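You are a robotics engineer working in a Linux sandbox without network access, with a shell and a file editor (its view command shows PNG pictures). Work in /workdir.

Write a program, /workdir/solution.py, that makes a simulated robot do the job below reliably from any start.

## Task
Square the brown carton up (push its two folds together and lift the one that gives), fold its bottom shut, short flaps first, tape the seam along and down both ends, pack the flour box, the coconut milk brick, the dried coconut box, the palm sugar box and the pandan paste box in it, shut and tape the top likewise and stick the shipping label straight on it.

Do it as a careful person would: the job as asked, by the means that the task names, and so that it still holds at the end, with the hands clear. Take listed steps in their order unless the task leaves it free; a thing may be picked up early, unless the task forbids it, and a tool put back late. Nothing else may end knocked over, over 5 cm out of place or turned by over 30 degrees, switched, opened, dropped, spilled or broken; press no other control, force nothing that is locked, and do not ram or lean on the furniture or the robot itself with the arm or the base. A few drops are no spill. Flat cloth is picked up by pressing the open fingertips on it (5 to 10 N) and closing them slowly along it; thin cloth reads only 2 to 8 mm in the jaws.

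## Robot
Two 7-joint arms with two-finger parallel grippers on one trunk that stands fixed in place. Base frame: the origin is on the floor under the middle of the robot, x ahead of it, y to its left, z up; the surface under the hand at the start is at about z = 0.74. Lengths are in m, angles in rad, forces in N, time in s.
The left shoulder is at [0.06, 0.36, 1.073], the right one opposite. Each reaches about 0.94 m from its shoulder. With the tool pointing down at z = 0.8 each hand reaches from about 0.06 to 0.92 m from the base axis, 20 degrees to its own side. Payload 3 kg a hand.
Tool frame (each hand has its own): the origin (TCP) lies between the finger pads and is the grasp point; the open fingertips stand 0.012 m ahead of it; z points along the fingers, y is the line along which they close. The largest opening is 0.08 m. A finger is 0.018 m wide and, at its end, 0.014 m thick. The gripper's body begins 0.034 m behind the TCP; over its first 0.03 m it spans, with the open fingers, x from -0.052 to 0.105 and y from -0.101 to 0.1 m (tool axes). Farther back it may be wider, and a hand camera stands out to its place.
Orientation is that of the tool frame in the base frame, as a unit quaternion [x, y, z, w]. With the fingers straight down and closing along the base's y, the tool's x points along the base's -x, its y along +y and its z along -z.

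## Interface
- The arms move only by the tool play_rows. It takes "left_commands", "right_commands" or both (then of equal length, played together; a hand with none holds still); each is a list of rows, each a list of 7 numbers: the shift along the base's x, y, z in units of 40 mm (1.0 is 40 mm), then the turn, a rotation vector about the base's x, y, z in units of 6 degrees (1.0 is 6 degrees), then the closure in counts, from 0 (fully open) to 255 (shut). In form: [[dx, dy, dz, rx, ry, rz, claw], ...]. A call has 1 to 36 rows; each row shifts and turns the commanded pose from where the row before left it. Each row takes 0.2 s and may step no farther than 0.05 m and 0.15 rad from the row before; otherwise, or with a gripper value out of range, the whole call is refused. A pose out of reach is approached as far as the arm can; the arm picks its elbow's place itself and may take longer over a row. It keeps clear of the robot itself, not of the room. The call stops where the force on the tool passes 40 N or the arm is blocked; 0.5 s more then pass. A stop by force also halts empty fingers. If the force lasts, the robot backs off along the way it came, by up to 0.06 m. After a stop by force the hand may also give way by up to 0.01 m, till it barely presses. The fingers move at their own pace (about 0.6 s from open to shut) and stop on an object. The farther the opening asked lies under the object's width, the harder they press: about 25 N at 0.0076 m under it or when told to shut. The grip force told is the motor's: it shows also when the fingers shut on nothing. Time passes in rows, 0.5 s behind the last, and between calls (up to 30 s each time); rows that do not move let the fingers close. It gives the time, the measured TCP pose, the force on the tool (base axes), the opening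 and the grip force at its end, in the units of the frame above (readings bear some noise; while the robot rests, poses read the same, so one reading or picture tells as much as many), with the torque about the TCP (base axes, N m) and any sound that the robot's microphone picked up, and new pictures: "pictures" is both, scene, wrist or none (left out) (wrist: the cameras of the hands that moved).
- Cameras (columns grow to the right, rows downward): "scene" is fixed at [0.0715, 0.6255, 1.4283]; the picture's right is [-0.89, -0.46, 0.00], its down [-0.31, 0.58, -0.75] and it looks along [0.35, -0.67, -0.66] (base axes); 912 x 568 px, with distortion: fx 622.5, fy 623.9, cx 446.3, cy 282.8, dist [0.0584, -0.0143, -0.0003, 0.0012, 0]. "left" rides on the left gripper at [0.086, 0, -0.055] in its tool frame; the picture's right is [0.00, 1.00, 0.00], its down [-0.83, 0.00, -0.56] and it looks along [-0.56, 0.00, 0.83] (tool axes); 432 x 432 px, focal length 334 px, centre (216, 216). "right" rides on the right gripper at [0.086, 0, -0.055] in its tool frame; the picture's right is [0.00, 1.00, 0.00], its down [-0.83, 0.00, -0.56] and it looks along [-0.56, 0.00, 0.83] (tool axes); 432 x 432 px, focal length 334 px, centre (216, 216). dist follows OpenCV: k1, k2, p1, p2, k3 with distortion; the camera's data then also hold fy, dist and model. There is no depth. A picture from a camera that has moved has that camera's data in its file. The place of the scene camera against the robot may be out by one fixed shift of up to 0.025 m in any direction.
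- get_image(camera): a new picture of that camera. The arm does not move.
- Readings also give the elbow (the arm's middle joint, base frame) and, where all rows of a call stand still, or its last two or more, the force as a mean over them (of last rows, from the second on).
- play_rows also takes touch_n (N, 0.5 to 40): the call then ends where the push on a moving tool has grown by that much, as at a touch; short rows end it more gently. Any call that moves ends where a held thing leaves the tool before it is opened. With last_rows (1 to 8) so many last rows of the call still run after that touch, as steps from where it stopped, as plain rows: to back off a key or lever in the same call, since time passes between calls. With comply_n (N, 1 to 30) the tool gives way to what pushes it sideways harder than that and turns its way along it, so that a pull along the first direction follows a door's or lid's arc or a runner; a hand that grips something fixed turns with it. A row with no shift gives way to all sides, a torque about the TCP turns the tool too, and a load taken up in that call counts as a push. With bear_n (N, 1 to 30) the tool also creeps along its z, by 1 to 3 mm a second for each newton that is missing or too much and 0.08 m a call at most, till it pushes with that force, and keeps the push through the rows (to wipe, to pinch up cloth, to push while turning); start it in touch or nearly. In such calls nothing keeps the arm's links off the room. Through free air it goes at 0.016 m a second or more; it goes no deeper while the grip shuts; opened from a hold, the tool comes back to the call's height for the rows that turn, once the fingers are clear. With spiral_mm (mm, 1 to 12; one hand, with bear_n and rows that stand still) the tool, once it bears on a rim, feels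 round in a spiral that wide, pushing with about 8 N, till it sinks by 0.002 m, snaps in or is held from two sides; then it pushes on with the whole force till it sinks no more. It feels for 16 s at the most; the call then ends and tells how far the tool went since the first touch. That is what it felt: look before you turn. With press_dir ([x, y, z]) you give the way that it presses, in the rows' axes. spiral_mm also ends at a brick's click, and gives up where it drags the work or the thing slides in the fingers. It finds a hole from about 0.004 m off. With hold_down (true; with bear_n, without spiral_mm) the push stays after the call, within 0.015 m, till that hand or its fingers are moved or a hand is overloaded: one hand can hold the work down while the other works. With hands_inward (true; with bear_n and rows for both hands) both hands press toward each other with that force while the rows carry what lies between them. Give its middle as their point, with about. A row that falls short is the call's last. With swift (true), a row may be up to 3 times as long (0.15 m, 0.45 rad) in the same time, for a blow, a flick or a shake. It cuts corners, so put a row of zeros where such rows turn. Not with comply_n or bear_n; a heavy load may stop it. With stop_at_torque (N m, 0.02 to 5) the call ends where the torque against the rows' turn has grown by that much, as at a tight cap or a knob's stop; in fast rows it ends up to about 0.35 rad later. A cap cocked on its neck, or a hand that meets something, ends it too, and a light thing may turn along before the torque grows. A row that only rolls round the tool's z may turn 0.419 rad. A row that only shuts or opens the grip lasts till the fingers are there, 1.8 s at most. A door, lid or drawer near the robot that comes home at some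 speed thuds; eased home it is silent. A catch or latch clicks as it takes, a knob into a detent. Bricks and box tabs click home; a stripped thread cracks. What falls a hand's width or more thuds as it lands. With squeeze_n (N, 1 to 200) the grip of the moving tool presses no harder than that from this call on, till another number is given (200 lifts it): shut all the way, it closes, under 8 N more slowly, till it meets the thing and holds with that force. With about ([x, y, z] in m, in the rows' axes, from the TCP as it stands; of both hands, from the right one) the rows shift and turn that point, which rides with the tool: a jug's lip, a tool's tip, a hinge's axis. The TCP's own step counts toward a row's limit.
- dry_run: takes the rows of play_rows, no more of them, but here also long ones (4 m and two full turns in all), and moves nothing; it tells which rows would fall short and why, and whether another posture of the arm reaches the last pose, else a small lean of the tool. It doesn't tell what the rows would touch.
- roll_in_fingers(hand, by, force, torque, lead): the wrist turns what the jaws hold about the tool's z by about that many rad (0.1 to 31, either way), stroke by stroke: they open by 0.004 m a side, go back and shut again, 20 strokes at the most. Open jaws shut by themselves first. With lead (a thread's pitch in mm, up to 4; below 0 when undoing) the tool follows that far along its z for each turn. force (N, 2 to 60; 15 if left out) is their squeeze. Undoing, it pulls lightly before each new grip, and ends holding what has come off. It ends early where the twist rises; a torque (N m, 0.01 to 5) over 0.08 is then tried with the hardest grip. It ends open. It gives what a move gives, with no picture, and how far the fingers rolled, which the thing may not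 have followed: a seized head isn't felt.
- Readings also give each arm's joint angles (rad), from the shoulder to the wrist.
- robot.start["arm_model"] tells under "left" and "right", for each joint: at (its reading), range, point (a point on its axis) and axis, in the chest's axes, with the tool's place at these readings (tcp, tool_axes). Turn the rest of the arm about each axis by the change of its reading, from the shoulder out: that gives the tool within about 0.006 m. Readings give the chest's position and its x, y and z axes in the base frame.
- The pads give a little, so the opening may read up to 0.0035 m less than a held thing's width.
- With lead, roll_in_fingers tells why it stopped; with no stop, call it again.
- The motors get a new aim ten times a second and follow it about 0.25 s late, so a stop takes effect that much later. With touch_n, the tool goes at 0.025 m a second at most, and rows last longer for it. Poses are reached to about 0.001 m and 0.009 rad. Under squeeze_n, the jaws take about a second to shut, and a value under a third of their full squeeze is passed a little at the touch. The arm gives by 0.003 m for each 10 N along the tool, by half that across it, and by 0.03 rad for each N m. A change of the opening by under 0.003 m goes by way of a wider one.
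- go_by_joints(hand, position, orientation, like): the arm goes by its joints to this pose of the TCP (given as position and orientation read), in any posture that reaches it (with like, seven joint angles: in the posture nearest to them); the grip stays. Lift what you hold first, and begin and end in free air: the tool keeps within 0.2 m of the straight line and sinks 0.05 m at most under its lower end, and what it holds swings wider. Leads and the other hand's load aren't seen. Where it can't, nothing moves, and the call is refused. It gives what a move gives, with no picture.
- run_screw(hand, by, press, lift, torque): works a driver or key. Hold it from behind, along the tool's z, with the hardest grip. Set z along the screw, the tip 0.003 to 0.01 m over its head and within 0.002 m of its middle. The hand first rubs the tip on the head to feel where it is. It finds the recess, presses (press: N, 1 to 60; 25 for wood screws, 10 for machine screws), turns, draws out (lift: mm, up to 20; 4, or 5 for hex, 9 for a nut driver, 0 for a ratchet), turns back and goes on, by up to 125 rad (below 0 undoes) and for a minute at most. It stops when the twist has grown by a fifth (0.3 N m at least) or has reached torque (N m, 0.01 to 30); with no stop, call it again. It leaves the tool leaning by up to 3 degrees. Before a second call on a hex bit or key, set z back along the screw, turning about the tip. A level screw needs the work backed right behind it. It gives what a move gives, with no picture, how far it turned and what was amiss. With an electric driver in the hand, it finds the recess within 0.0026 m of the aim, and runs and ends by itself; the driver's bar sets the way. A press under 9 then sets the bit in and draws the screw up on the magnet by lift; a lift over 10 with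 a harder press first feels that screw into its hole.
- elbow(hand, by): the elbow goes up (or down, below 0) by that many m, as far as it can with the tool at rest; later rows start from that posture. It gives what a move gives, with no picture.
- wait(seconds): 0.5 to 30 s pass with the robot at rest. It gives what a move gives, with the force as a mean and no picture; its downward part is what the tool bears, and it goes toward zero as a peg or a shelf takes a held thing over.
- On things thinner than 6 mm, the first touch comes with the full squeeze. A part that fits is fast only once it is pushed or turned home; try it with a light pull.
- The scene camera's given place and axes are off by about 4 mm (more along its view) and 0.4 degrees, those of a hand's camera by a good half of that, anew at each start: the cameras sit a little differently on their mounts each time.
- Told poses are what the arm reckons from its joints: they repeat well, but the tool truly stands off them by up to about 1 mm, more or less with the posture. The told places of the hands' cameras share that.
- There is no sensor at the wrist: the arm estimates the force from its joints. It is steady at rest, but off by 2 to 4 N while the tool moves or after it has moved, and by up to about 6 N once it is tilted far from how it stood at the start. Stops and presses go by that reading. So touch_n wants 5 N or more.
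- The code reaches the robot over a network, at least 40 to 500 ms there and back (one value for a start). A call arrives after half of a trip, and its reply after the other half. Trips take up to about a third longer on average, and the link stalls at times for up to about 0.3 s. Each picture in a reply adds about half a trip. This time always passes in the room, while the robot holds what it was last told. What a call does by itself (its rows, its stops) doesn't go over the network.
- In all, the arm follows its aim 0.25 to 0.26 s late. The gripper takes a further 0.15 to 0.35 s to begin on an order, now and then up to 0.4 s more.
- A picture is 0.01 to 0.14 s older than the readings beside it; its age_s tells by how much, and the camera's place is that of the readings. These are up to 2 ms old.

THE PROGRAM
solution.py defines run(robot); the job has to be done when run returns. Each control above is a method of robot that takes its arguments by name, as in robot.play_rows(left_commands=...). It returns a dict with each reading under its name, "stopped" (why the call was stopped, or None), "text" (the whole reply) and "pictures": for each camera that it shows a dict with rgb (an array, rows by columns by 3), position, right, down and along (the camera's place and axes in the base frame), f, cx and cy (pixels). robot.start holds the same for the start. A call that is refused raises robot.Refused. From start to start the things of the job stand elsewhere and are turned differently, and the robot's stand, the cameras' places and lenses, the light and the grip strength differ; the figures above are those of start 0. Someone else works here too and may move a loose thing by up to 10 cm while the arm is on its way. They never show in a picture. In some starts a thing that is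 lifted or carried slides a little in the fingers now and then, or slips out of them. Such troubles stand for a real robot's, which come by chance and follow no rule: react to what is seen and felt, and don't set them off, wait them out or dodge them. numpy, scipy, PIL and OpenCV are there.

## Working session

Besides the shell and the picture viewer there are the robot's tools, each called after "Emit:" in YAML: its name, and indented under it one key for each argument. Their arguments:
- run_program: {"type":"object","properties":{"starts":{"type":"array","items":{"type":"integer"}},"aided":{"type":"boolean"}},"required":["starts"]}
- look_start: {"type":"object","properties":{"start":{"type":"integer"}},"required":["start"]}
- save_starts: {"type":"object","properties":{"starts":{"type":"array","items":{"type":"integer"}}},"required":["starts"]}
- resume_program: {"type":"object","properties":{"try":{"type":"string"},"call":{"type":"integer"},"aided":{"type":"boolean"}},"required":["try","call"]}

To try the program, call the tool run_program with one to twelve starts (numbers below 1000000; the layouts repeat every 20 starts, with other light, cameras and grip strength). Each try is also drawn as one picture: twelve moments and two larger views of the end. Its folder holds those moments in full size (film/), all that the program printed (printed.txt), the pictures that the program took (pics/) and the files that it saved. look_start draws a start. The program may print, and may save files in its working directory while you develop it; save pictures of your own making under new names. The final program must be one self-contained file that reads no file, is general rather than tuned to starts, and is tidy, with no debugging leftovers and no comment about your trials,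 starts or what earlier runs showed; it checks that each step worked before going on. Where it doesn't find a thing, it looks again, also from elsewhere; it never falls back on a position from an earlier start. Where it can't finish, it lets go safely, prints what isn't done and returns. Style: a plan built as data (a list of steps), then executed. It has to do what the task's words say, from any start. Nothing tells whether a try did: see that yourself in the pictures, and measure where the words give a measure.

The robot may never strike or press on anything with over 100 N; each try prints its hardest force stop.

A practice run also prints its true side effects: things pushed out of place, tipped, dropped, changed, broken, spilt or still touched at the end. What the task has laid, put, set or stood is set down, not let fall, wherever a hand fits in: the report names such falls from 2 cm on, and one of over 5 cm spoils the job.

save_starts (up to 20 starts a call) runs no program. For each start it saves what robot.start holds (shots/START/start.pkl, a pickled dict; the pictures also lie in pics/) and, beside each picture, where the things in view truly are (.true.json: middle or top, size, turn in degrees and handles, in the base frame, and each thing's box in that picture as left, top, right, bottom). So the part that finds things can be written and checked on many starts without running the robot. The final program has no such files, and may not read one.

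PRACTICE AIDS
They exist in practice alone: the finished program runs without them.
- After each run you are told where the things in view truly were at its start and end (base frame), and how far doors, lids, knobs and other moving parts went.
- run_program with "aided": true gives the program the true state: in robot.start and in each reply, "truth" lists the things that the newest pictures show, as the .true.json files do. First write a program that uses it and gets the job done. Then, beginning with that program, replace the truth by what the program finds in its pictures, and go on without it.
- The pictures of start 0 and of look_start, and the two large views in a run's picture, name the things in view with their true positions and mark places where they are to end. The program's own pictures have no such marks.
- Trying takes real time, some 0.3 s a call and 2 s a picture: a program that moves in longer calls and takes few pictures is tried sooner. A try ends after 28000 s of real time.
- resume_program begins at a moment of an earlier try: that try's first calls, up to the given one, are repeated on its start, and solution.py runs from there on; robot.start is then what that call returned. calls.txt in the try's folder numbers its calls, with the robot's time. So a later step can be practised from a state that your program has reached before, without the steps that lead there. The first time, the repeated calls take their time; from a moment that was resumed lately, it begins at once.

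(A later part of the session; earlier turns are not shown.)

```bash
cd /workdir; cat src/carton.py
```

```text
SQUARING_SHIFT = 0.085                        # the carton slides this far to the right as it rises, away from the boxes
RESTING = (65, 49)                            # where folded short and long flaps spring back to
FOLD_FORCE = 27                               # on the flat carton's folds, to make one of them give
CLAMP_OPENING, CLAMP_FORCE = 0.03, 12
# Holds of the carton: how far the hands are spun about its length at the start and at the end, and the spot that they press on.
ONTO_TOP, ONTO_SIDE, ONTO_BOTTOM = ((0, -90), (-0.014, 0.02)), ((-90, 0), (-0.022, 0.02)), ((-90, 0), (0.033, 0.06))
BOTTOM_UP, TOP_UP = ((-25, -25), (-0.014, 0)), ((-25, -25), (0.028, 0))


def left_stop(c, u, a):
    """The left hand as a stop behind the lower left fold, while the end walls stand at a degrees."""
    lean, high = np.interp(a, [85, 106], [8, 17]), np.interp(a, [80, 106], [0, 0.011])
    R, heel = tool(u * sd(lean) - UP * cd(lean), -u), A([-0.009, 0, TIP])
    body = [R @ ([-0.052, 0, z] - heel) for z in (-0.05, -0.088)]
    along = min(0, *((q[2] + high) * cd(a) / sd(a) - q @ u for q in body))
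    return c + u * (along - LENGTH / 2 - 0.004) + UP * (high + 0.004) - R @ heel, R


def vee(c, u, a, out=0., lift=0., gap=0.034):
    """The right hand with the upper right fold between its fingertips."""
    slope, mid = max(a / 2, 40), u * cd(a / 2) + UP * sd(a / 2)
    wall, axis = u * cd(a) + UP * sd(a), u * cd(slope) + UP * sd(slope)
    fold = c + u * LENGTH / 2 + UP * BOARD + wall * WIDTH + mid * BOARD / sd(a / 2)
    tips = fold - (u * cd(a - slope) + wall * cd(slope)) * gap / 2 / sd(a)
    return tips + axis * (TIP + out) + UP * lift, tool(-axis, np.cross(u, UP)), claw(gap)


def clamp(centre, yaw, roll, spin, grip, gap, lean=45):
    """Both hands against the end walls; grip: the spot on them, toward the top and toward the wall that was uppermost."""
    u = heading(yaw)
    at = centre + turn(u, roll) @ (heading(yaw + 90) * grip[0] + UP * grip[1])
    return {h: (at + s * u * (LENGTH / 2 + BOARD + 0.0143 + gap), turn(u, spin) @ tool(-s * u * sd(lean) - UP * cd(lean), s * u),
                claw(CLAMP_OPENING)) for h, s in SIDES}


def flap_push(rim, u, side, angle, clear=0.):
    """Shut fingers on a long flap (side -1 near, +1 far) that stands at this angle."""
    w = np.cross(UP, u) * side
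    azimuth, lean = (np.interp(angle, [0, 60], [-78, -50]), 40) if side > 0 else (-70, 25)
    ahead = turn(UP, azimuth) @ -w
    R = tool(ahead * sd(lean) - UP * cd(lean), -ahead)
    up, out = UP * cd(angle) - w * sd(angle), w * cd(angle) + UP * sd(angle)
    point = rim + w * WIDTH / 2 + u * side * 0.04 + up * np.interp(angle, [20, 70, 90], [0.072, 0.042, 0.034]) + out * (BOARD + clear)
    foremost = min(R @ A([x, y, 0]) @ out for x in (-0.008, 0.008) for y in (-0.014, 0.014))
    return point - R[:, 2] * TIP - out * foremost, R, 255


class Folder(Bench):
    """Squares, turns and folds the carton."""

    def both(self, poses, **options):
        return self.path(**{h: [pose[h] for pose in poses] for h in HANDS}, **options)

    def inward_force(self, u):
        return (self.force('right') - self.force('left')) @ u / 2

    def base(self):
        c, u, _ = self.carton()
        return A([*c[:2], TABLE]), u

    def measure_shear(self, angles, reach=0.02):
        """The right camera looks into the carton's open end to see how far its end walls have risen."""
        c, u = self.base()
        target = c + u * 0.07 + UP * 0.07
        views = self.look(right=view_pose(target + np.cross(u, UP) * 0.2 + UP * 0.27, target, -u))
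        found = [(*fit(views, carton_shape(0, a), self.places['carton'], reach, 5, starts=1), a) for a in angles]
        self.places['carton'], score, self.shear = max(found, key=lambda f: f[1] + 0.03 * (f[2] == 90))
        note('   shear', self.shear, ' '.join(f'{f[1]:.2f}' for f in found))  #dev
        self.places['carton'] = vouch(self, 'carton', self.places['carton'], score, 0.004)  #dev

    def push_folds_together(self):
        """Pushes the folds together, lifts the right one and swings the end walls past upright."""
        if self.troubled:
            self.measure_shear([2, *range(10, 80, 4)], 0.06)
            if self.shear > 20:
                return
        for _ in range(3):
            c, u = self.base()
            if self.match_carton(self.look(**{h: (c + u * (0.085 + s * 0.16) + UP * 0.25, tool(-UP, s * u)) for h, s in SIDES})) < 0.03:
                break
        c, u = self.base()
        z = u * sd(8) - UP * cd(8)
        beside = {'left': c - u * (LENGTH / 2 + 0.013) + UP * 0.003, 'right': c + u * (LENGTH / 2 + WIDTH + 0.015) + UP * 0.005}

        def hands(inward, up, clearing=0.):
            return {h: (beside[h] - s * u * inward - u * clearing * (s < 0) + UP * up - z * TIP, tool(z, s * u), 110) for h, s in SIDES}

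        self.both([hands(0.02, 0.1), hands(0.02, 0.03)])
        self.both([hands(0.02, 0.015), hands(0, 0.015, 0.008), hands(0, 0.012), hands(0, 0)], step=0.004, hold=1)
        show(self, 'beside')  #dev
        require(self.by('right', -u * 0.03, step=0.002, touch_n=7), 'the folds were not where they were seen')
        fold = self.p['right'] + self.R['right'] @ A([-0.009, 0, 0.006]) - u * 0.003
        show(self, 'touch')  #dev
        self.by('right', -u * 0.005, step=0.002)
        self.by('right', UP * 0.012, step=0.003)
        for _ in range(4):
            missing = FOLD_FORCE + 5 * self.troubled - self.inward_force(u)
            if missing < 2:
                break
            self.by('right', -u * min(missing * 0.0008, 0.012), step=0.002, hold=2)
        show(self, 'given')  #dev
        require(missing < FOLD_FORCE / 3, 'the folds are not between the hands')

        def swing(a, shift, most):
            lean = np.interp(a, [10, 60, 120], [-8, -5, 0])
            Ra = tool(-u * sd(lean) - UP * cd(lean), u)
            contact = A([-0.009, 0, np.interp(most, [75, 103], [0.006, -0.008])])
            at = fold + u * (shift + WIDTH * (cd(a) - cd(2))) + UP * WIDTH * (sd(a) - sd(2))
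            return {'left': left_stop(c + u * shift, u, a), 'right': (at - Ra @ contact, Ra)}

        self.both([swing(a, np.interp(a, [61, 91], [0, SQUARING_SHIFT]), a) for a in range(13, 107, 3)], hold=1)
        show(self, 'risen')  #dev
        self.wait(20)
        self.both([swing(a, SQUARING_SHIFT, 106) for a in range(103, 38, -3)])
        self.by('right', u * 0.03 + UP * 0.07)
        self.places['carton'] = self.places['carton'] + [*(u * SQUARING_SHIFT), 0]
        self.shear = 55
        self.measure_shear([2, 15, *range(30, 80, 4)])
        require(self.shear > 20, 'the carton has stayed flat')

    def set_square(self):
        """Takes the raised fold between the fingertips and bends the creases well past square, so that they stay."""
        c, u = self.base()

        def swing(start, end, lift, with_stop):
            angles = list(np.linspace(start, end, int(abs(end - start) / 3) + 2)[1:])
            while angles:
                try:
                    return self.path(right=[vee(c, u, a, 0, lift(a)) for a in angles],
                                     left=[left_stop(c, u, a) for a in angles] if with_stop else None)
                except Slipped:                       # the fold shifts between the fingertips, which do not grip it
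                    angles = angles[1 + int(np.argmin([np.linalg.norm(vee(c, u, a)[0] - self.p['right']) for a in angles])):]

        if self.troubled:
            self.measure_shear([*range(22, 86, 4), 90], 0.06)
            c, u = self.base()
        stop, R = left_stop(c, u, self.shear)
        if np.linalg.norm(self.p['left'] - stop) > 0.04:
            self.travel(110, left=(stop - u * 0.02 + UP * 0.05, R))
        self.path(left=[(stop, R)], right=[vee(c, u, self.shear, 0.1, 0.04), vee(c, u, self.shear, 0.05)], step=0.03)
        self.go('right', *vee(c, u, self.shear, 0.002), step=0.01)
        show(self, 'vee')  #dev
        swing(self.shear, 108, lambda a: np.interp(a, [96, 108], [0.002, 0]), True)
        show(self, '112')  #dev
        self.by('left', -u * 0.02 + UP * 0.03, step=0.01)
        self.path(left=[(self.p['left'] - u * 0.03 + UP * 0.12, None), (c - u * 0.18 + UP * 0.3 + [0.03, 0, 0], tool(-UP, -u))])
        swing(108, 133, lambda a: 0, False)
        show(self, '133')  #dev
        self.wait(30)
        swing(133, 82, lambda a: np.interp(a, [85, 105], [0.012, 0]), False)
        self.go('right', *vee(c, u, 82, 0.06, 0.012))
        self.measure_shear([*range(50, 86, 5), 90])
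        require(self.shear >= 85, 'the carton does not stay square')
        self.shear = 90

    def free_spot(self, yaw, roll, hands, nearest, merit):
        """The handiest spot for the carton that leaves room for it and for hands at these poses, given about the origin."""
        deep = WIDTH + 2 * BOARD if roll else 2 * (RIM + FLAP)
        footprint = A(spread(UP * (TABLE + 0.003), LENGTH + 2 * BOARD, deep))[::2] @ turn(UP, yaw).T
        points = np.vstack([footprint, *(hand_hull(pose, CLAMP_OPENING) for pose in hands)])
        nearest = max(nearest, self.front + 0.115)
        spots = A([(x, y, 0) for x in np.arange(nearest, max(nearest, self.front + 0.19) + 0.005, 0.01) for y in np.arange(-0.2, 0.06, 0.01)])
        room = self.room(spots[:, None] + points, self.blocks(['carton']))
        best = (2 * np.minimum(room, 0.012) + merit(spots) - 0.6 * np.sum((spots[:, :2] - HANDY) ** 2, axis=1)).argmax()
        note('   spot', f3(spots[best, :2] * 1000), 'room', round(room[best] * 1000))  #dev
        return spots[best]

    def move_carton(self, yaw, roll, hold, next_hold, nearest, merit=lambda spots: 0):
        """Clamps the carton between the hands, lifts it, turns it to this yaw and roll and sets it down on a free spot."""
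        spins, grip = hold
        turning = spins[0] != spins[1]
        self.measure_carton({self.roll, self.rolled_from, roll} if self.troubled and turning else ())
        if turning and self.roll == roll:
            return
        start, from_yaw, from_roll = self.carton()[0], self.places['carton'][3], self.roll
        end = UP * (TABLE + STAND[roll] + 0.0005)
        hands = [*clamp(end, yaw, roll, spins[1], grip, 0.014).values(), *clamp(end, yaw, roll, next_hold[0][0], next_hold[1], 0.014).values()]
        end = end + self.free_spot(yaw, roll, hands, nearest, merit)
        if not turning and np.linalg.norm(end - start) < 0.012 and abs(yaw - from_yaw) < 3:
            return
        high = TABLE + 0.185 if turning else start[2] + 0.047

        def at(k, z, gap, spun=1., lean=45):
            centre, spin = A([*(start + (end - start) * k)[:2], z]), np.interp(k, [0, 1], spins) * spun
            return clamp(centre, from_yaw + (yaw - from_yaw) * k, from_roll + (roll - from_roll) * k, spin, grip, gap, lean)

        def way_in(k, z):
            """Upright hands come down beside the carton and lean only then, under the shelf."""
            return [at(k, z + 0.16, 0.05, 0, 0), at(k, z + 0.05, 0.04, 0, 15), at(k, z + 0.04, 0.03, 0.3), at(k, z + 0.025, 0.018), at(k, z, 0.012)]

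        self.both(way_in(0, start[2]))
        gap = -0.003
        for _ in range(4):
            self.both([at(0, start[2], gap)], step=0.004, hold=3)
            missing = CLAMP_FORCE - self.inward_force(heading(from_yaw))
            if missing < 2:
                break
            gap -= min(missing * 0.0003, 0.002)
        show(self, f'clamp {gap*1000:.1f}')  #dev
        require(missing < CLAMP_FORCE / 2, 'the carton is not between the hands')
        self.both([at(0, high, gap)], step=0.02)
        self.both([at(k, high, gap) for k in np.linspace(0, 1, 19)[1:]] + [at(1, end[2] + 0.025, gap)], step=0.02)
        show(self, 'turned')  #dev
        self.rolled_from, self.roll, self.places['carton'] = from_roll, roll, A([*end[:2], TABLE, yaw])
        self.both([at(1, end[2], gap)], step=0.004, hold=2, touch_n=12)
        show(self, 'down')  #dev
        self.path(**{h: [(self.p[h] + s * heading(yaw) * 0.01, None)] for h, s in SIDES}, step=0.002)
        self.both(way_in(1, end[2])[-2::-1], step=0.03)

    def check_flaps(self, pair):
        """Sees whether the short (0) or the long (1) flaps have stayed folded."""
        angles, scores = self.flaps[self.roll > 0], {}
        angles[pair] = RESTING[pair]
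        views = self.measure_carton()
        for angles[pair] in (0, RESTING[pair] - 10, RESTING[pair], RESTING[pair] + 10):
            scores[angles[pair]] = fit(views, self.shape('carton'), self.places['carton'], 0.004, 0, 0.002, 1)[1]
        note('   flaps', {k: round(v, 2) for k, v in scores.items()})  #dev
        angles[pair] = max(scores, key=scores.get)
        require(angles[pair] > 0, 'the flaps have not stayed folded')

    def fold_short_flaps(self, beyond):
        """Both hands fold the short flaps in from the ends, that many degrees past level, and hold them till they set."""
        self.measure_carton()
        c, u, _ = self.carton()

        def hands(inward, height, slope):
            poses = {}
            for h, s in SIDES:
                R = tool(-s * u * cd(slope) - UP * sd(slope), -UP)
                poses[h] = c + s * u * (LENGTH / 2 - inward) + UP * (SHORT_RIM + height) - R @ A([0.009, 0, TIP]), R, claw(0.03)
            return poses

        self.both([hands(-0.07, 0.13, 35), hands(-0.04, 0.07, 25), hands(-0.02, 0.05, 25)])
        self.both([hands(0.012, 0.046, 25), hands(0.028, 0.032, 25), hands(0.028, BOARD, 25)], step=0.006)
        self.both([hands(0.028 * cd(a) + BOARD * sd(a), BOARD * cd(a) - 0.028 * sd(a), max(25, a + 3)) for a in (beyond / 2, beyond)], step=0.003)
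        show(self, 'tucked')  #dev
        self.wait(15)
        self.both([hands(0.025, 0.01, 30), hands(0, 0.06, 25)], step=0.01)
        self.both([hands(-0.06, 0.14, 40)])
        self.check_flaps(0)

    def fold_long_flaps(self):
        """The left hand holds both short flaps down until the far flap lies on them, then folds the near one."""
        self.measure_carton()
        c, u, far = self.carton()
        rim = c + UP * RIM
        hold = rim - far * 0.05 + UP * (TIP - 0.004)
        fold = [(a, 0.) for a in range(0, 91, 10)] + [(90, -0.002)]

        def push(side, angle, clear=0.):
            return flap_push(rim, u, side, angle, clear)

        self.path(right=[(push(1, 0, 0.04)[0] + UP * 0.07 + u * 0.12, turn(UP, 60) @ DOWN, 255)],
                  left=[(hold + far * 0.015 + UP * 0.14, tool(-UP, -far), 0)], squeeze_n=200)
        self.go('left', hold + far * 0.015 + UP * 0.045, step=0.02)
        self.path(left=[(hold + far * 0.012 + UP * 0.028, None), (hold + far * 0.003 + UP * 0.015, None), (hold, None)], step=0.008, hold=1)
        show(self, 'straddle')  #dev
        self.path(right=[(None, push(1, 0)[1]), push(1, 0, 0.04), push(1, 0, 0.015)])
        self.path(right=[push(1, *w) for w in fold], step=0.008, hold=1)
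        show(self, 'far shut')  #dev
        self.path(left=[(hold + far * 0.008 + UP * up - u * aside, None) for up, aside in ((0.02, 0), (0.06, 0), (0.11, 0.035))], step=0.02, roughly=True)
        self.path(left=[(push(-1, 0, 0.04)[0] + UP * 0.07, *push(-1, 0)[1:]), push(-1, 0, 0.015)])
        self.path(left=[push(-1, *w) for w in fold], step=0.008, hold=1)
        show(self, 'near shut')  #dev
        self.wait(20)
        self.path(**{h: [push(s, a) for a in (75, 60, 45, 35)] + [(push(s, 35, 0.03)[0] + UP * 0.06 + s * u * 0.1, None)] for h, s in SIDES}, step=0.015)
        self.check_flaps(1)
```

```bash
cd /workdir; cat src/tape.py src/label.py
```

```text
TAIL = 0.057                                  # how far the roller runs down each end
RIPS = {'first end': 3, 'seam': 9, 'last end': 3}     # how often the tape is heard, at least, when it sticks
TAPING_YAW, TAPING_Y = -49, -0.12             # any farther left, the right wrist would meet the left shoulder
EMPTY_DRIFT = -0.004                          # the empty carton swings this far aside as the roller presses on its last end
GUN_GRIP = A([0.031, 0, 0.002])
TAKING_PITCH, CARRYING_PITCH = 20, 45         # the gun tips in the fingers until its handle rests against the hand
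GUN_WAY = A([0.58, -0.5, 1.2]), tool(heading(17) - UP, [0, -1, 0])


def gun_axes(tilt, travel):
    """The gun with its head down, leading the handle by tilt degrees."""
    x, y = travel * sd(tilt) - UP * cd(tilt), -travel * cd(tilt) - UP * sd(tilt)
    return np.column_stack([x, y, np.cross(x, y)])


def gun_grasp(pitch):
    return tool([sd(pitch), 0, -cd(pitch)], [-1, 0, 0])


def on_handle(place, pitch, up=0.):
    G = turn(UP, place[3])
    pose = A([*place[:2], TABLE + GUN_LEVEL + up]) + G @ GUN_GRIP, G @ gun_grasp(pitch)
    return unfolded('right', *pose) if up else pose


def over_handle(place):
    """High over the handle, but no nearer to the shoulder than the arm can fold."""
    p, R = on_handle(place, 30, 0.28)
    return A([max(p[0], 0.53), min(p[1], -0.47), p[2]]), R


class Taper(Folder):
    """Works the tape gun with the right hand."""

    gun_home = None                           # where the gun belongs while it is out

    def swing_for_gun(self, hold, nearest):
        """Sets the carton at the slant at which the right arm reaches both ends with the gun."""
        hand = np.vstack([hand_hull(on_handle(self.places['gun'], pitch), 0.06) for pitch in (0, TAKING_PITCH)])

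        def merit(spots):
            return np.minimum(self.room_by_carton(hand, spots, TAPING_YAW), 0.012) - 0.2 * np.maximum(0, spots[:, 1] - TAPING_Y)

        self.move_carton(TAPING_YAW, self.roll, hold, hold, nearest, merit)

    def take_gun(self):
        def close_view(place):
            p, R = on_handle(place, 0, 0.15)
            return 'right', (p + heading(place[3]) * 0.015, R)

        place = self.find('gun', close_view)
        self.path(right=[(*on_handle(place, TAKING_PITCH, 0.09), claw(0.055)), on_handle(place, TAKING_PITCH, 0.03)])
        require(not self.go('right', *on_handle(place, TAKING_PITCH), step=0.005, touch_n=15), 'something is in the way of the handle')
        self.grip('right', 255, squeeze_n=14)
        show(self, 'gun gripped')  #dev
        require(0.016 < self.width('right') < 0.027, 'the fingers have missed the handle')
        self.held, self.holder = 'gun', 'right'
        if self.gun_home is None:
            self.gun_home = place
        self.go('right', *on_handle(place + [*heading(place[3]) * 0.01, 0], TAKING_PITCH, 0.095), step=0.008, hold=2, roughly=True)
        self.grip('right', 255, squeeze_n=200)
        self.path(right=[on_handle(place, TAKING_PITCH, 0.15), over_handle(place), GUN_WAY], step=0.03)
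        require(0.016 < self.width('right') < 0.027, 'the gun is not in the fingers')

    def put_gun_back(self):
        if self.held != 'gun':
            self.take_gun()
        home = self.gun_home
        self.path(right=[over_handle(home), on_handle(home, TAKING_PITCH, 0.15), on_handle(home, TAKING_PITCH, 0.1)], step=0.03, roughly=True)
        self.go('right', *on_handle(home, TAKING_PITCH, 0.075), step=0.008, roughly=True)
        self.go('right', *on_handle(home, TAKING_PITCH, 0.001), step=0.005, squeeze_n=14, touch_n=15)
        show(self, 'gun down')  #dev
        self.held, self.gun_home, self.places['gun'] = None, None, home
        self.grip('right', claw(0.05))
        self.path(right=[unfolded('right', self.p['right'] + UP * 0.06, self.R['right']), on_handle(home, 0, 0.15)], step=0.02, squeeze_n=200, roughly=True)

    def press_down(self, p, R, least, most):
        """The left hand presses the carton down, its fingertips as near to p as a force between these two brings them."""
        p, free = p - R[:, 2] * TIP, self.force('left')[2]
        self.go('left', p + UP * 0.002, R, step=0.008, hold=2)
        for _ in range(5):
            force = self.force('left')[2] - free
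            deeper = np.clip(self.pos('left')[2] - p[2] + 0.0008, (least - force) * 0.0004, (most - force) * 0.0004)
            if deeper < 0.0008:
                break
            self.by('left', -UP * min(deeper, 0.005), step=0.002, hold=2)
        show(self, f'held {force:.0f}', ['left'])  #dev
        require(force > least / 2, 'the carton is not under the left hand')

    def roller_offset(self, w):
        """How far along w the left camera sees the roller from where it would be if the gun lay as usual in the fingers."""
        roller = self.pos('right') + self.rot('right') @ gun_grasp(CARRYING_PITCH).T @ (ROLLER - GUN_GRIP)
        offsets = np.arange(-0.04, 0.04, 0.001)
        scores = likeness([self.view('left')], roller_shape(), A([*roller, bearing(w) - 90]), np.outer(offsets, w), [0], 1)[0]
        vouch_gun(self, GUN_GRIP, gun_grasp(45)); note('   roller', round(offsets[scores.argmax()] * 1000), round(scores.max(), 2))  #dev
        require(scores.max() > LEAST_SCORE['roller'], 'the roller is not to be seen')
        return offsets[scores.argmax()]

    def run_tape(self):
        """Runs the tape up one end, along the seam and down the other end, and cuts it."""
        c, u, w = self.carton()
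        top, t = c + UP * (RIM + BOARD), -u
        end, ride, lift = LENGTH / 2 + BOARD + ROLLER_RADIUS, ROLLER_RADIUS - 0.002, [0.]
        rips, pitch = dict.fromkeys(RIPS, 0), CARRYING_PITCH

        def pose(along, up, tilt, aside=0.):
            G = gun_axes(tilt, t)
            return top + t * along + UP * up + w * aside + G @ (GUN_GRIP - ROLLER), G @ gun_grasp(pitch)

        def roll(*spots, stretch=None, step=0.005):
            """Moves the roller through these spots; the sound of the tape tells how much of a stretch has stuck."""
            self.sounds = ''
            self.path(right=[pose(*spot) for spot in spots], step=step, spin=0.05, hold=3)
            if stretch:
                rips[stretch] += self.sounds.count('rip')
            _heard[0] = ''; show(self, spots[-1]); note('         ', f3([(self.force('right') - free) @ v for v in (t, w, UP)], 1), 'shift', f3([0, lift[0] * 1000], 1), f"w{self.width('right')*1000:.1f}"); fl(self)  #dev

        def bear(along, tilt, newtons, tries=1):
            """Rolls on along the seam and corrects the height by the force."""
            for _ in range(tries):
                roll((along, ride + lift[0], tilt), stretch='seam')
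                missing = newtons - self.force('right')[2] + free[2]
                if abs(missing) < 1.5:
                    return
                lift[0] -= np.clip(missing * 0.0004, -0.003, 0.003)
                require(lift[0] > -0.016, 'the roller does not meet the carton')

        def wall(side, tilt, heights, stretch, aside=0.):
            """Rolls over an end wall, and over it again, harder and then to either side, where the tape has not stuck."""
            for squeeze, shift in ((0.011, 0), (0.014, 0), (0.014, -0.009), (0.015, 0.009)):
                afresh = [(side * end, heights[1], tilt, aside), (side * end, heights[0], tilt, aside + shift)] if shift else []
                roll(*afresh, *((side * (end - squeeze), up, tilt, aside + shift) for up in heights), stretch=stretch, step=0.004)
                if rips[stretch] >= RIPS[stretch]:
                    break
            return squeeze, aside + shift

        straddling, steadying = tool(-UP, t), tool(-heading(80) * sd(35) - UP * cd(35), heading(80))
        away = A([c[0] + 0.05, c[1] + 0.42, 1.08]), steadying, 255
        self.path(right=[pose(-end - 0.03, 0.03, 45)], left=[(top + t * 0.08 + UP * 0.2, straddling, 0)], hold=2)
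        pitch += math.degrees(self.roller_offset(w) / (ROLLER - GUN_GRIP)[0])
        self.go('left', top + t * 0.08 + UP * 0.1, squeeze_n=200, hold=2)
        self.press_down(top + t * 0.08, straddling, 18, 28)
        self.path(right=[pose(-end - 0.015, 0, 45), pose(-end - 0.01, -TAIL, 45)], step=0.02, hold=3)
        free = self.force('right')
        wall(-1, 45, (-TAIL, -0.012), 'first end')
        require(rips['first end'] > 0, 'the tape does not catch')
        roll((-end - 0.002, -0.004, 45), (-end - 0.002, 0.012, 30), (-end + 0.008, 0.018, 18), (-0.112, 0.018, 10), step=0.004)
        bear(-0.11, 10, 9, 4)
        bear(-0.05, 10, 9)
        self.flaps[self.roll > 0] = [90, 90]
        self.path(left=[(self.p['left'] + UP * 0.1, None), away], step=0.03)
        course = [(-0.11, 10), (-0.05, 10), (0, -5), (0.06, -15), (0.09, -20), (0.113, -25)]
        for along, tilt in course[2:]:
            bear(along, tilt, 9)
        if rips['seam'] < RIPS['seam']:
            for along, tilt in course[::-1] + course:
                bear(along, tilt, 11)
        for steep in (-73, -69, -65, -61):
            corner = (0.117, 0.018, -28), (end, 0.016, -50), (end + 0.008, 0.006, steep)
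            if self.reaches(right=[pose(*spot) for spot in (*corner, (end + 0.008, -0.014, steep), (end - 0.012, -TAIL, steep))]):
                break
        roll(*corner)
        spot = top + w * 0.045 - t * 0.055
        self.go('left', spot + UP * 0.05 + w * 0.02, hold=2)
        self.press_down(spot, steadying, 17, 22)
        drift = 0 if self.packed else EMPTY_DRIFT
        roll((end + 0.008, -0.014, steep, drift))
        squeeze, drift = wall(1, steep, (-0.014, -TAIL), 'last end', drift)
        for tilt in (-54, -47, -41, -36, -31):
            roll((end - squeeze + 0.005, -TAIL, tilt, drift))
            if 'snap' in self.sounds:
                break
        self.path(right=[pose(end + 0.04, -TAIL, tilt), pose(end + 0.03, 0.04, tilt)], step=0.015, roughly=True)
        note('   unrolled', rips); show(self, 'off')  #dev
        self.path(left=[(spot + UP * 0.06 + w * 0.02, None), away], step=0.03)
        self.path(right=[pose(0, 0.05, 0), GUN_WAY])
        show(self, 'way')  #dev

    def taped(self):
        """Looks whether tape lies along the seam and down both ends: it is warmer in colour than the card, or it shines."""
        views = self.measure_carton()
        c, u, w = self.carton()
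        top = c + UP * (RIM + BOARD)

        def contrast(view, colour, points):
            on, beside = (view.read(view.colours[colour], np.outer(aside, w), A(points)) for aside in ((-0.008, 0, 0.008), (-0.05, -0.04, 0.04, 0.05)))
            return on.mean(0) - np.median(beside, axis=0)

        ends = [contrast(view, 'warmth', [top + s * u * (LENGTH / 2 + BOARD) - UP * down for down in (0.012, 0.03, 0.046)])
                for view, (_, s) in zip(views, SIDES)]
        seam = np.max([contrast(view, colour, [top + u * along for along in np.linspace(-0.105, 0.105, 11)])
                       for view in views for colour in ('warmth', 'light')], axis=0)
        note('   taped', f3(ends[0] * 100), '|', f3(seam * 100), '|', f3(ends[1] * 100))  #dev
        return np.min(ends) > 0.2 and np.sum(seam < 0.15) < 2

    def tape(self):
        if self.held:
            self.put_gun_back()
        if not (self.troubled and self.flaps[self.roll > 0][1] == 90 and self.taped()):
            self.measure_carton()
            self.take_gun()
            self.run_tape()
        if self.gun_home is not None:
            self.put_gun_back()
        require(self.taped(), 'the tape has not stuck all along')


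STRIP = LABEL[0] / 3                          # the label bends about a line this far from each end
LABEL_ASIDE = 0.044                           # its middle from the seam


def label_pinch(bend, d, pitch, side):
    """The left hand with the label's free end between its fingertips; d runs from that end along the label."""
    z = d * cd(pitch) - UP * sd(pitch)
    return bend - z * (0.02 + TIP), tool(z, np.cross(UP, d) * side)


class Labeller(Packer):
    """Takes the label from its feeder and sticks it on."""

    def take_label(self):
        def close_view(place):
            R = turn(UP, place[3]) @ DOWN
            return 'left', (A([*place[:2], 0.93]) + R[:, 0] * 0.04, R)

        place = self.find('label', close_view)
        d = heading(place[3])
        bend = A([*place[:2], TABLE + FEEDER[2] + 0.0015]) - d * STRIP / 2
        side = 1 if place[3] > -8 else -1             # the camera's side that spares the wrist
        at, R = label_pinch(bend, d, 40, side)
        self.path(left=[(at - d * 0.1 + UP * 0.13, None), (at - d * 0.07 + UP * 0.1, R, claw(0.05)), (at - d * 0.05 - UP * 0.004, R)], step=0.03)
        self.path(left=[(at - UP * 0.004, R), (at, R)], step=0.006, hold=1)
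        show(self, 'at label')  #dev
        self.grip('left', 255, squeeze_n=200)
        show(self, 'pinched')  #dev
        self.held, self.holder, self.camera_side = 'label', 'left', side
        self.by('left', (UP - d) * 0.1, step=0.004, hold=1)
        show(self, 'pulled')  #dev
        score = fit([self.view('left')], self.shape('label'), place, 0.01, 5, starts=1)[1]
        note('   left in feeder', round(score, 2))  #dev
        if score > LEAST_SCORE['label'] + 0.2:
            raise Slipped('the label has stayed in its feeder')

    def label_on_carton(self):
        """Where the label lies on the carton; None if it is not there."""
        views = self.measure_carton()
        c, u, _ = self.carton()
        place, score = fit(views, stuck_label_shape(), [*c[:2], c[2] + RIM + BOARD, bearing(u)], 0.08, 45)
        note('   label on', round(score, 2), f3((place[:3] - c) @ turn(UP, bearing(u)) * 1000), round(place[3] - bearing(u), 1), T(self, 'shipping label'))  #dev
        return place if score > LEAST_SCORE['label'] else None

    def stick_label(self):
        """Lays the label down from its far end, beside the seam, and presses it on with the right hand."""
        lying = self.label_on_carton() if self.troubled and not self.held else None
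        if not self.held:
            self.measure_carton()
        c, u, far = self.carton()
        middle = c + UP * (RIM + BOARD) + far * LABEL_ASIDE if lying is None else lying[:3]

        def laying(angle, extra=0.):
            bend = middle + u * LABEL[0] / 2 + (UP * sd(angle) - u * cd(angle)) * (2 * STRIP - 0.002) + UP * extra
            return label_pinch(bend, u, 60, self.camera_side)

        def pressing(along, lean, up):
            R = tool(-u * sd(lean) - UP * cd(lean), u)
            return middle + u * along + UP * up - R @ A([0.009, 0, TIP]), R, 255

        def press(along, lean):
            self.path(right=[pressing(along, lean, 0.03), pressing(along, lean, 0.008)], step=0.02)
            require(self.by('right', -UP * 0.016, step=0.002, touch_n=7), 'the carton is not under the right hand')
            show(self, 'pressed')  #dev

        self.travel(right=(c + u * 0.2 - far * 0.05 + UP * 0.24, tool(-UP, u)))
        if lying is None:
            if not self.held:
                self.take_label()
            self.travel(left=laying(80, 0.05))
            self.view('right')  #dev
            self.held = None
            self.path(left=[laying(80, 0.01), *(laying(a) for a in (80, 70, 60, 50, 40, 30, 20, 10, 3))], step=0.005, hold=1)
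            show(self, 'laid')  #dev
        self.go('right', *pressing(STRIP + 0.06, 45, 0.06))
        press(STRIP + 0.005, 45)
        self.grip('left', claw(0.02))
        self.by('left', -u * 0.05 + UP * 0.003, step=0.005)
        self.by('left', -u * 0.08 + UP * 0.12 * (lying is None))
        for along in (0, -STRIP, -STRIP - 0.012):
            self.by('right', UP * 0.03, step=0.015)
            press(along, 20)
        self.by('right', UP * 0.05, step=0.015)
        lying = self.label_on_carton()
        require(lying is not None, 'the label is not on the carton')
        if abs(lying[3] - self.places['carton'][3]) > 5:
            print('The label has stuck askew.')

    def park(self):
        self.travel(0, True, **{h: (PARKED[h], DOWN) for h in HANDS})

    def recover(self, slipped):
        """After trouble: lets go of what has slipped, draws the hands up and brings the arms into an easy posture."""
        for h in HANDS:
            self.sync(h)
        if slipped or self.held and self.held != 'label' and self.width(self.holder) < 0.012:
            self.held = None
        holder = self.holder if self.held else None
        for h in HANDS:
            with contextlib.suppress(Trouble, self.robot.Refused):
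                if h != holder:
                    self.grip(h, claw(min(0.08, self.width(h) + 0.008)))
            with contextlib.suppress(Trouble, self.robot.Refused):
                height = self.p[h][2] + 0.08 if self.held == 'gun' else max(self.p[h][2], 0.91)
                self.go(h, A([*self.p[h][:2], min(height, 1.15)]), step=0.015, roughly=True)
        waiting = list(HANDS)
        for h in HANDS * 2:
            with contextlib.suppress(Trouble, self.robot.Refused):
                if h in waiting and h == holder and self.held == 'gun':
                    self.go(h, *GUN_WAY)
                    waiting.remove(h)
                elif h in waiting:
                    self.travel(None, True, **{h: (PARKED[h], DOWN)})
                    self.jump(h, PARKED[h], DOWN, EASY_POSTURE)
                    waiting.remove(h)
```

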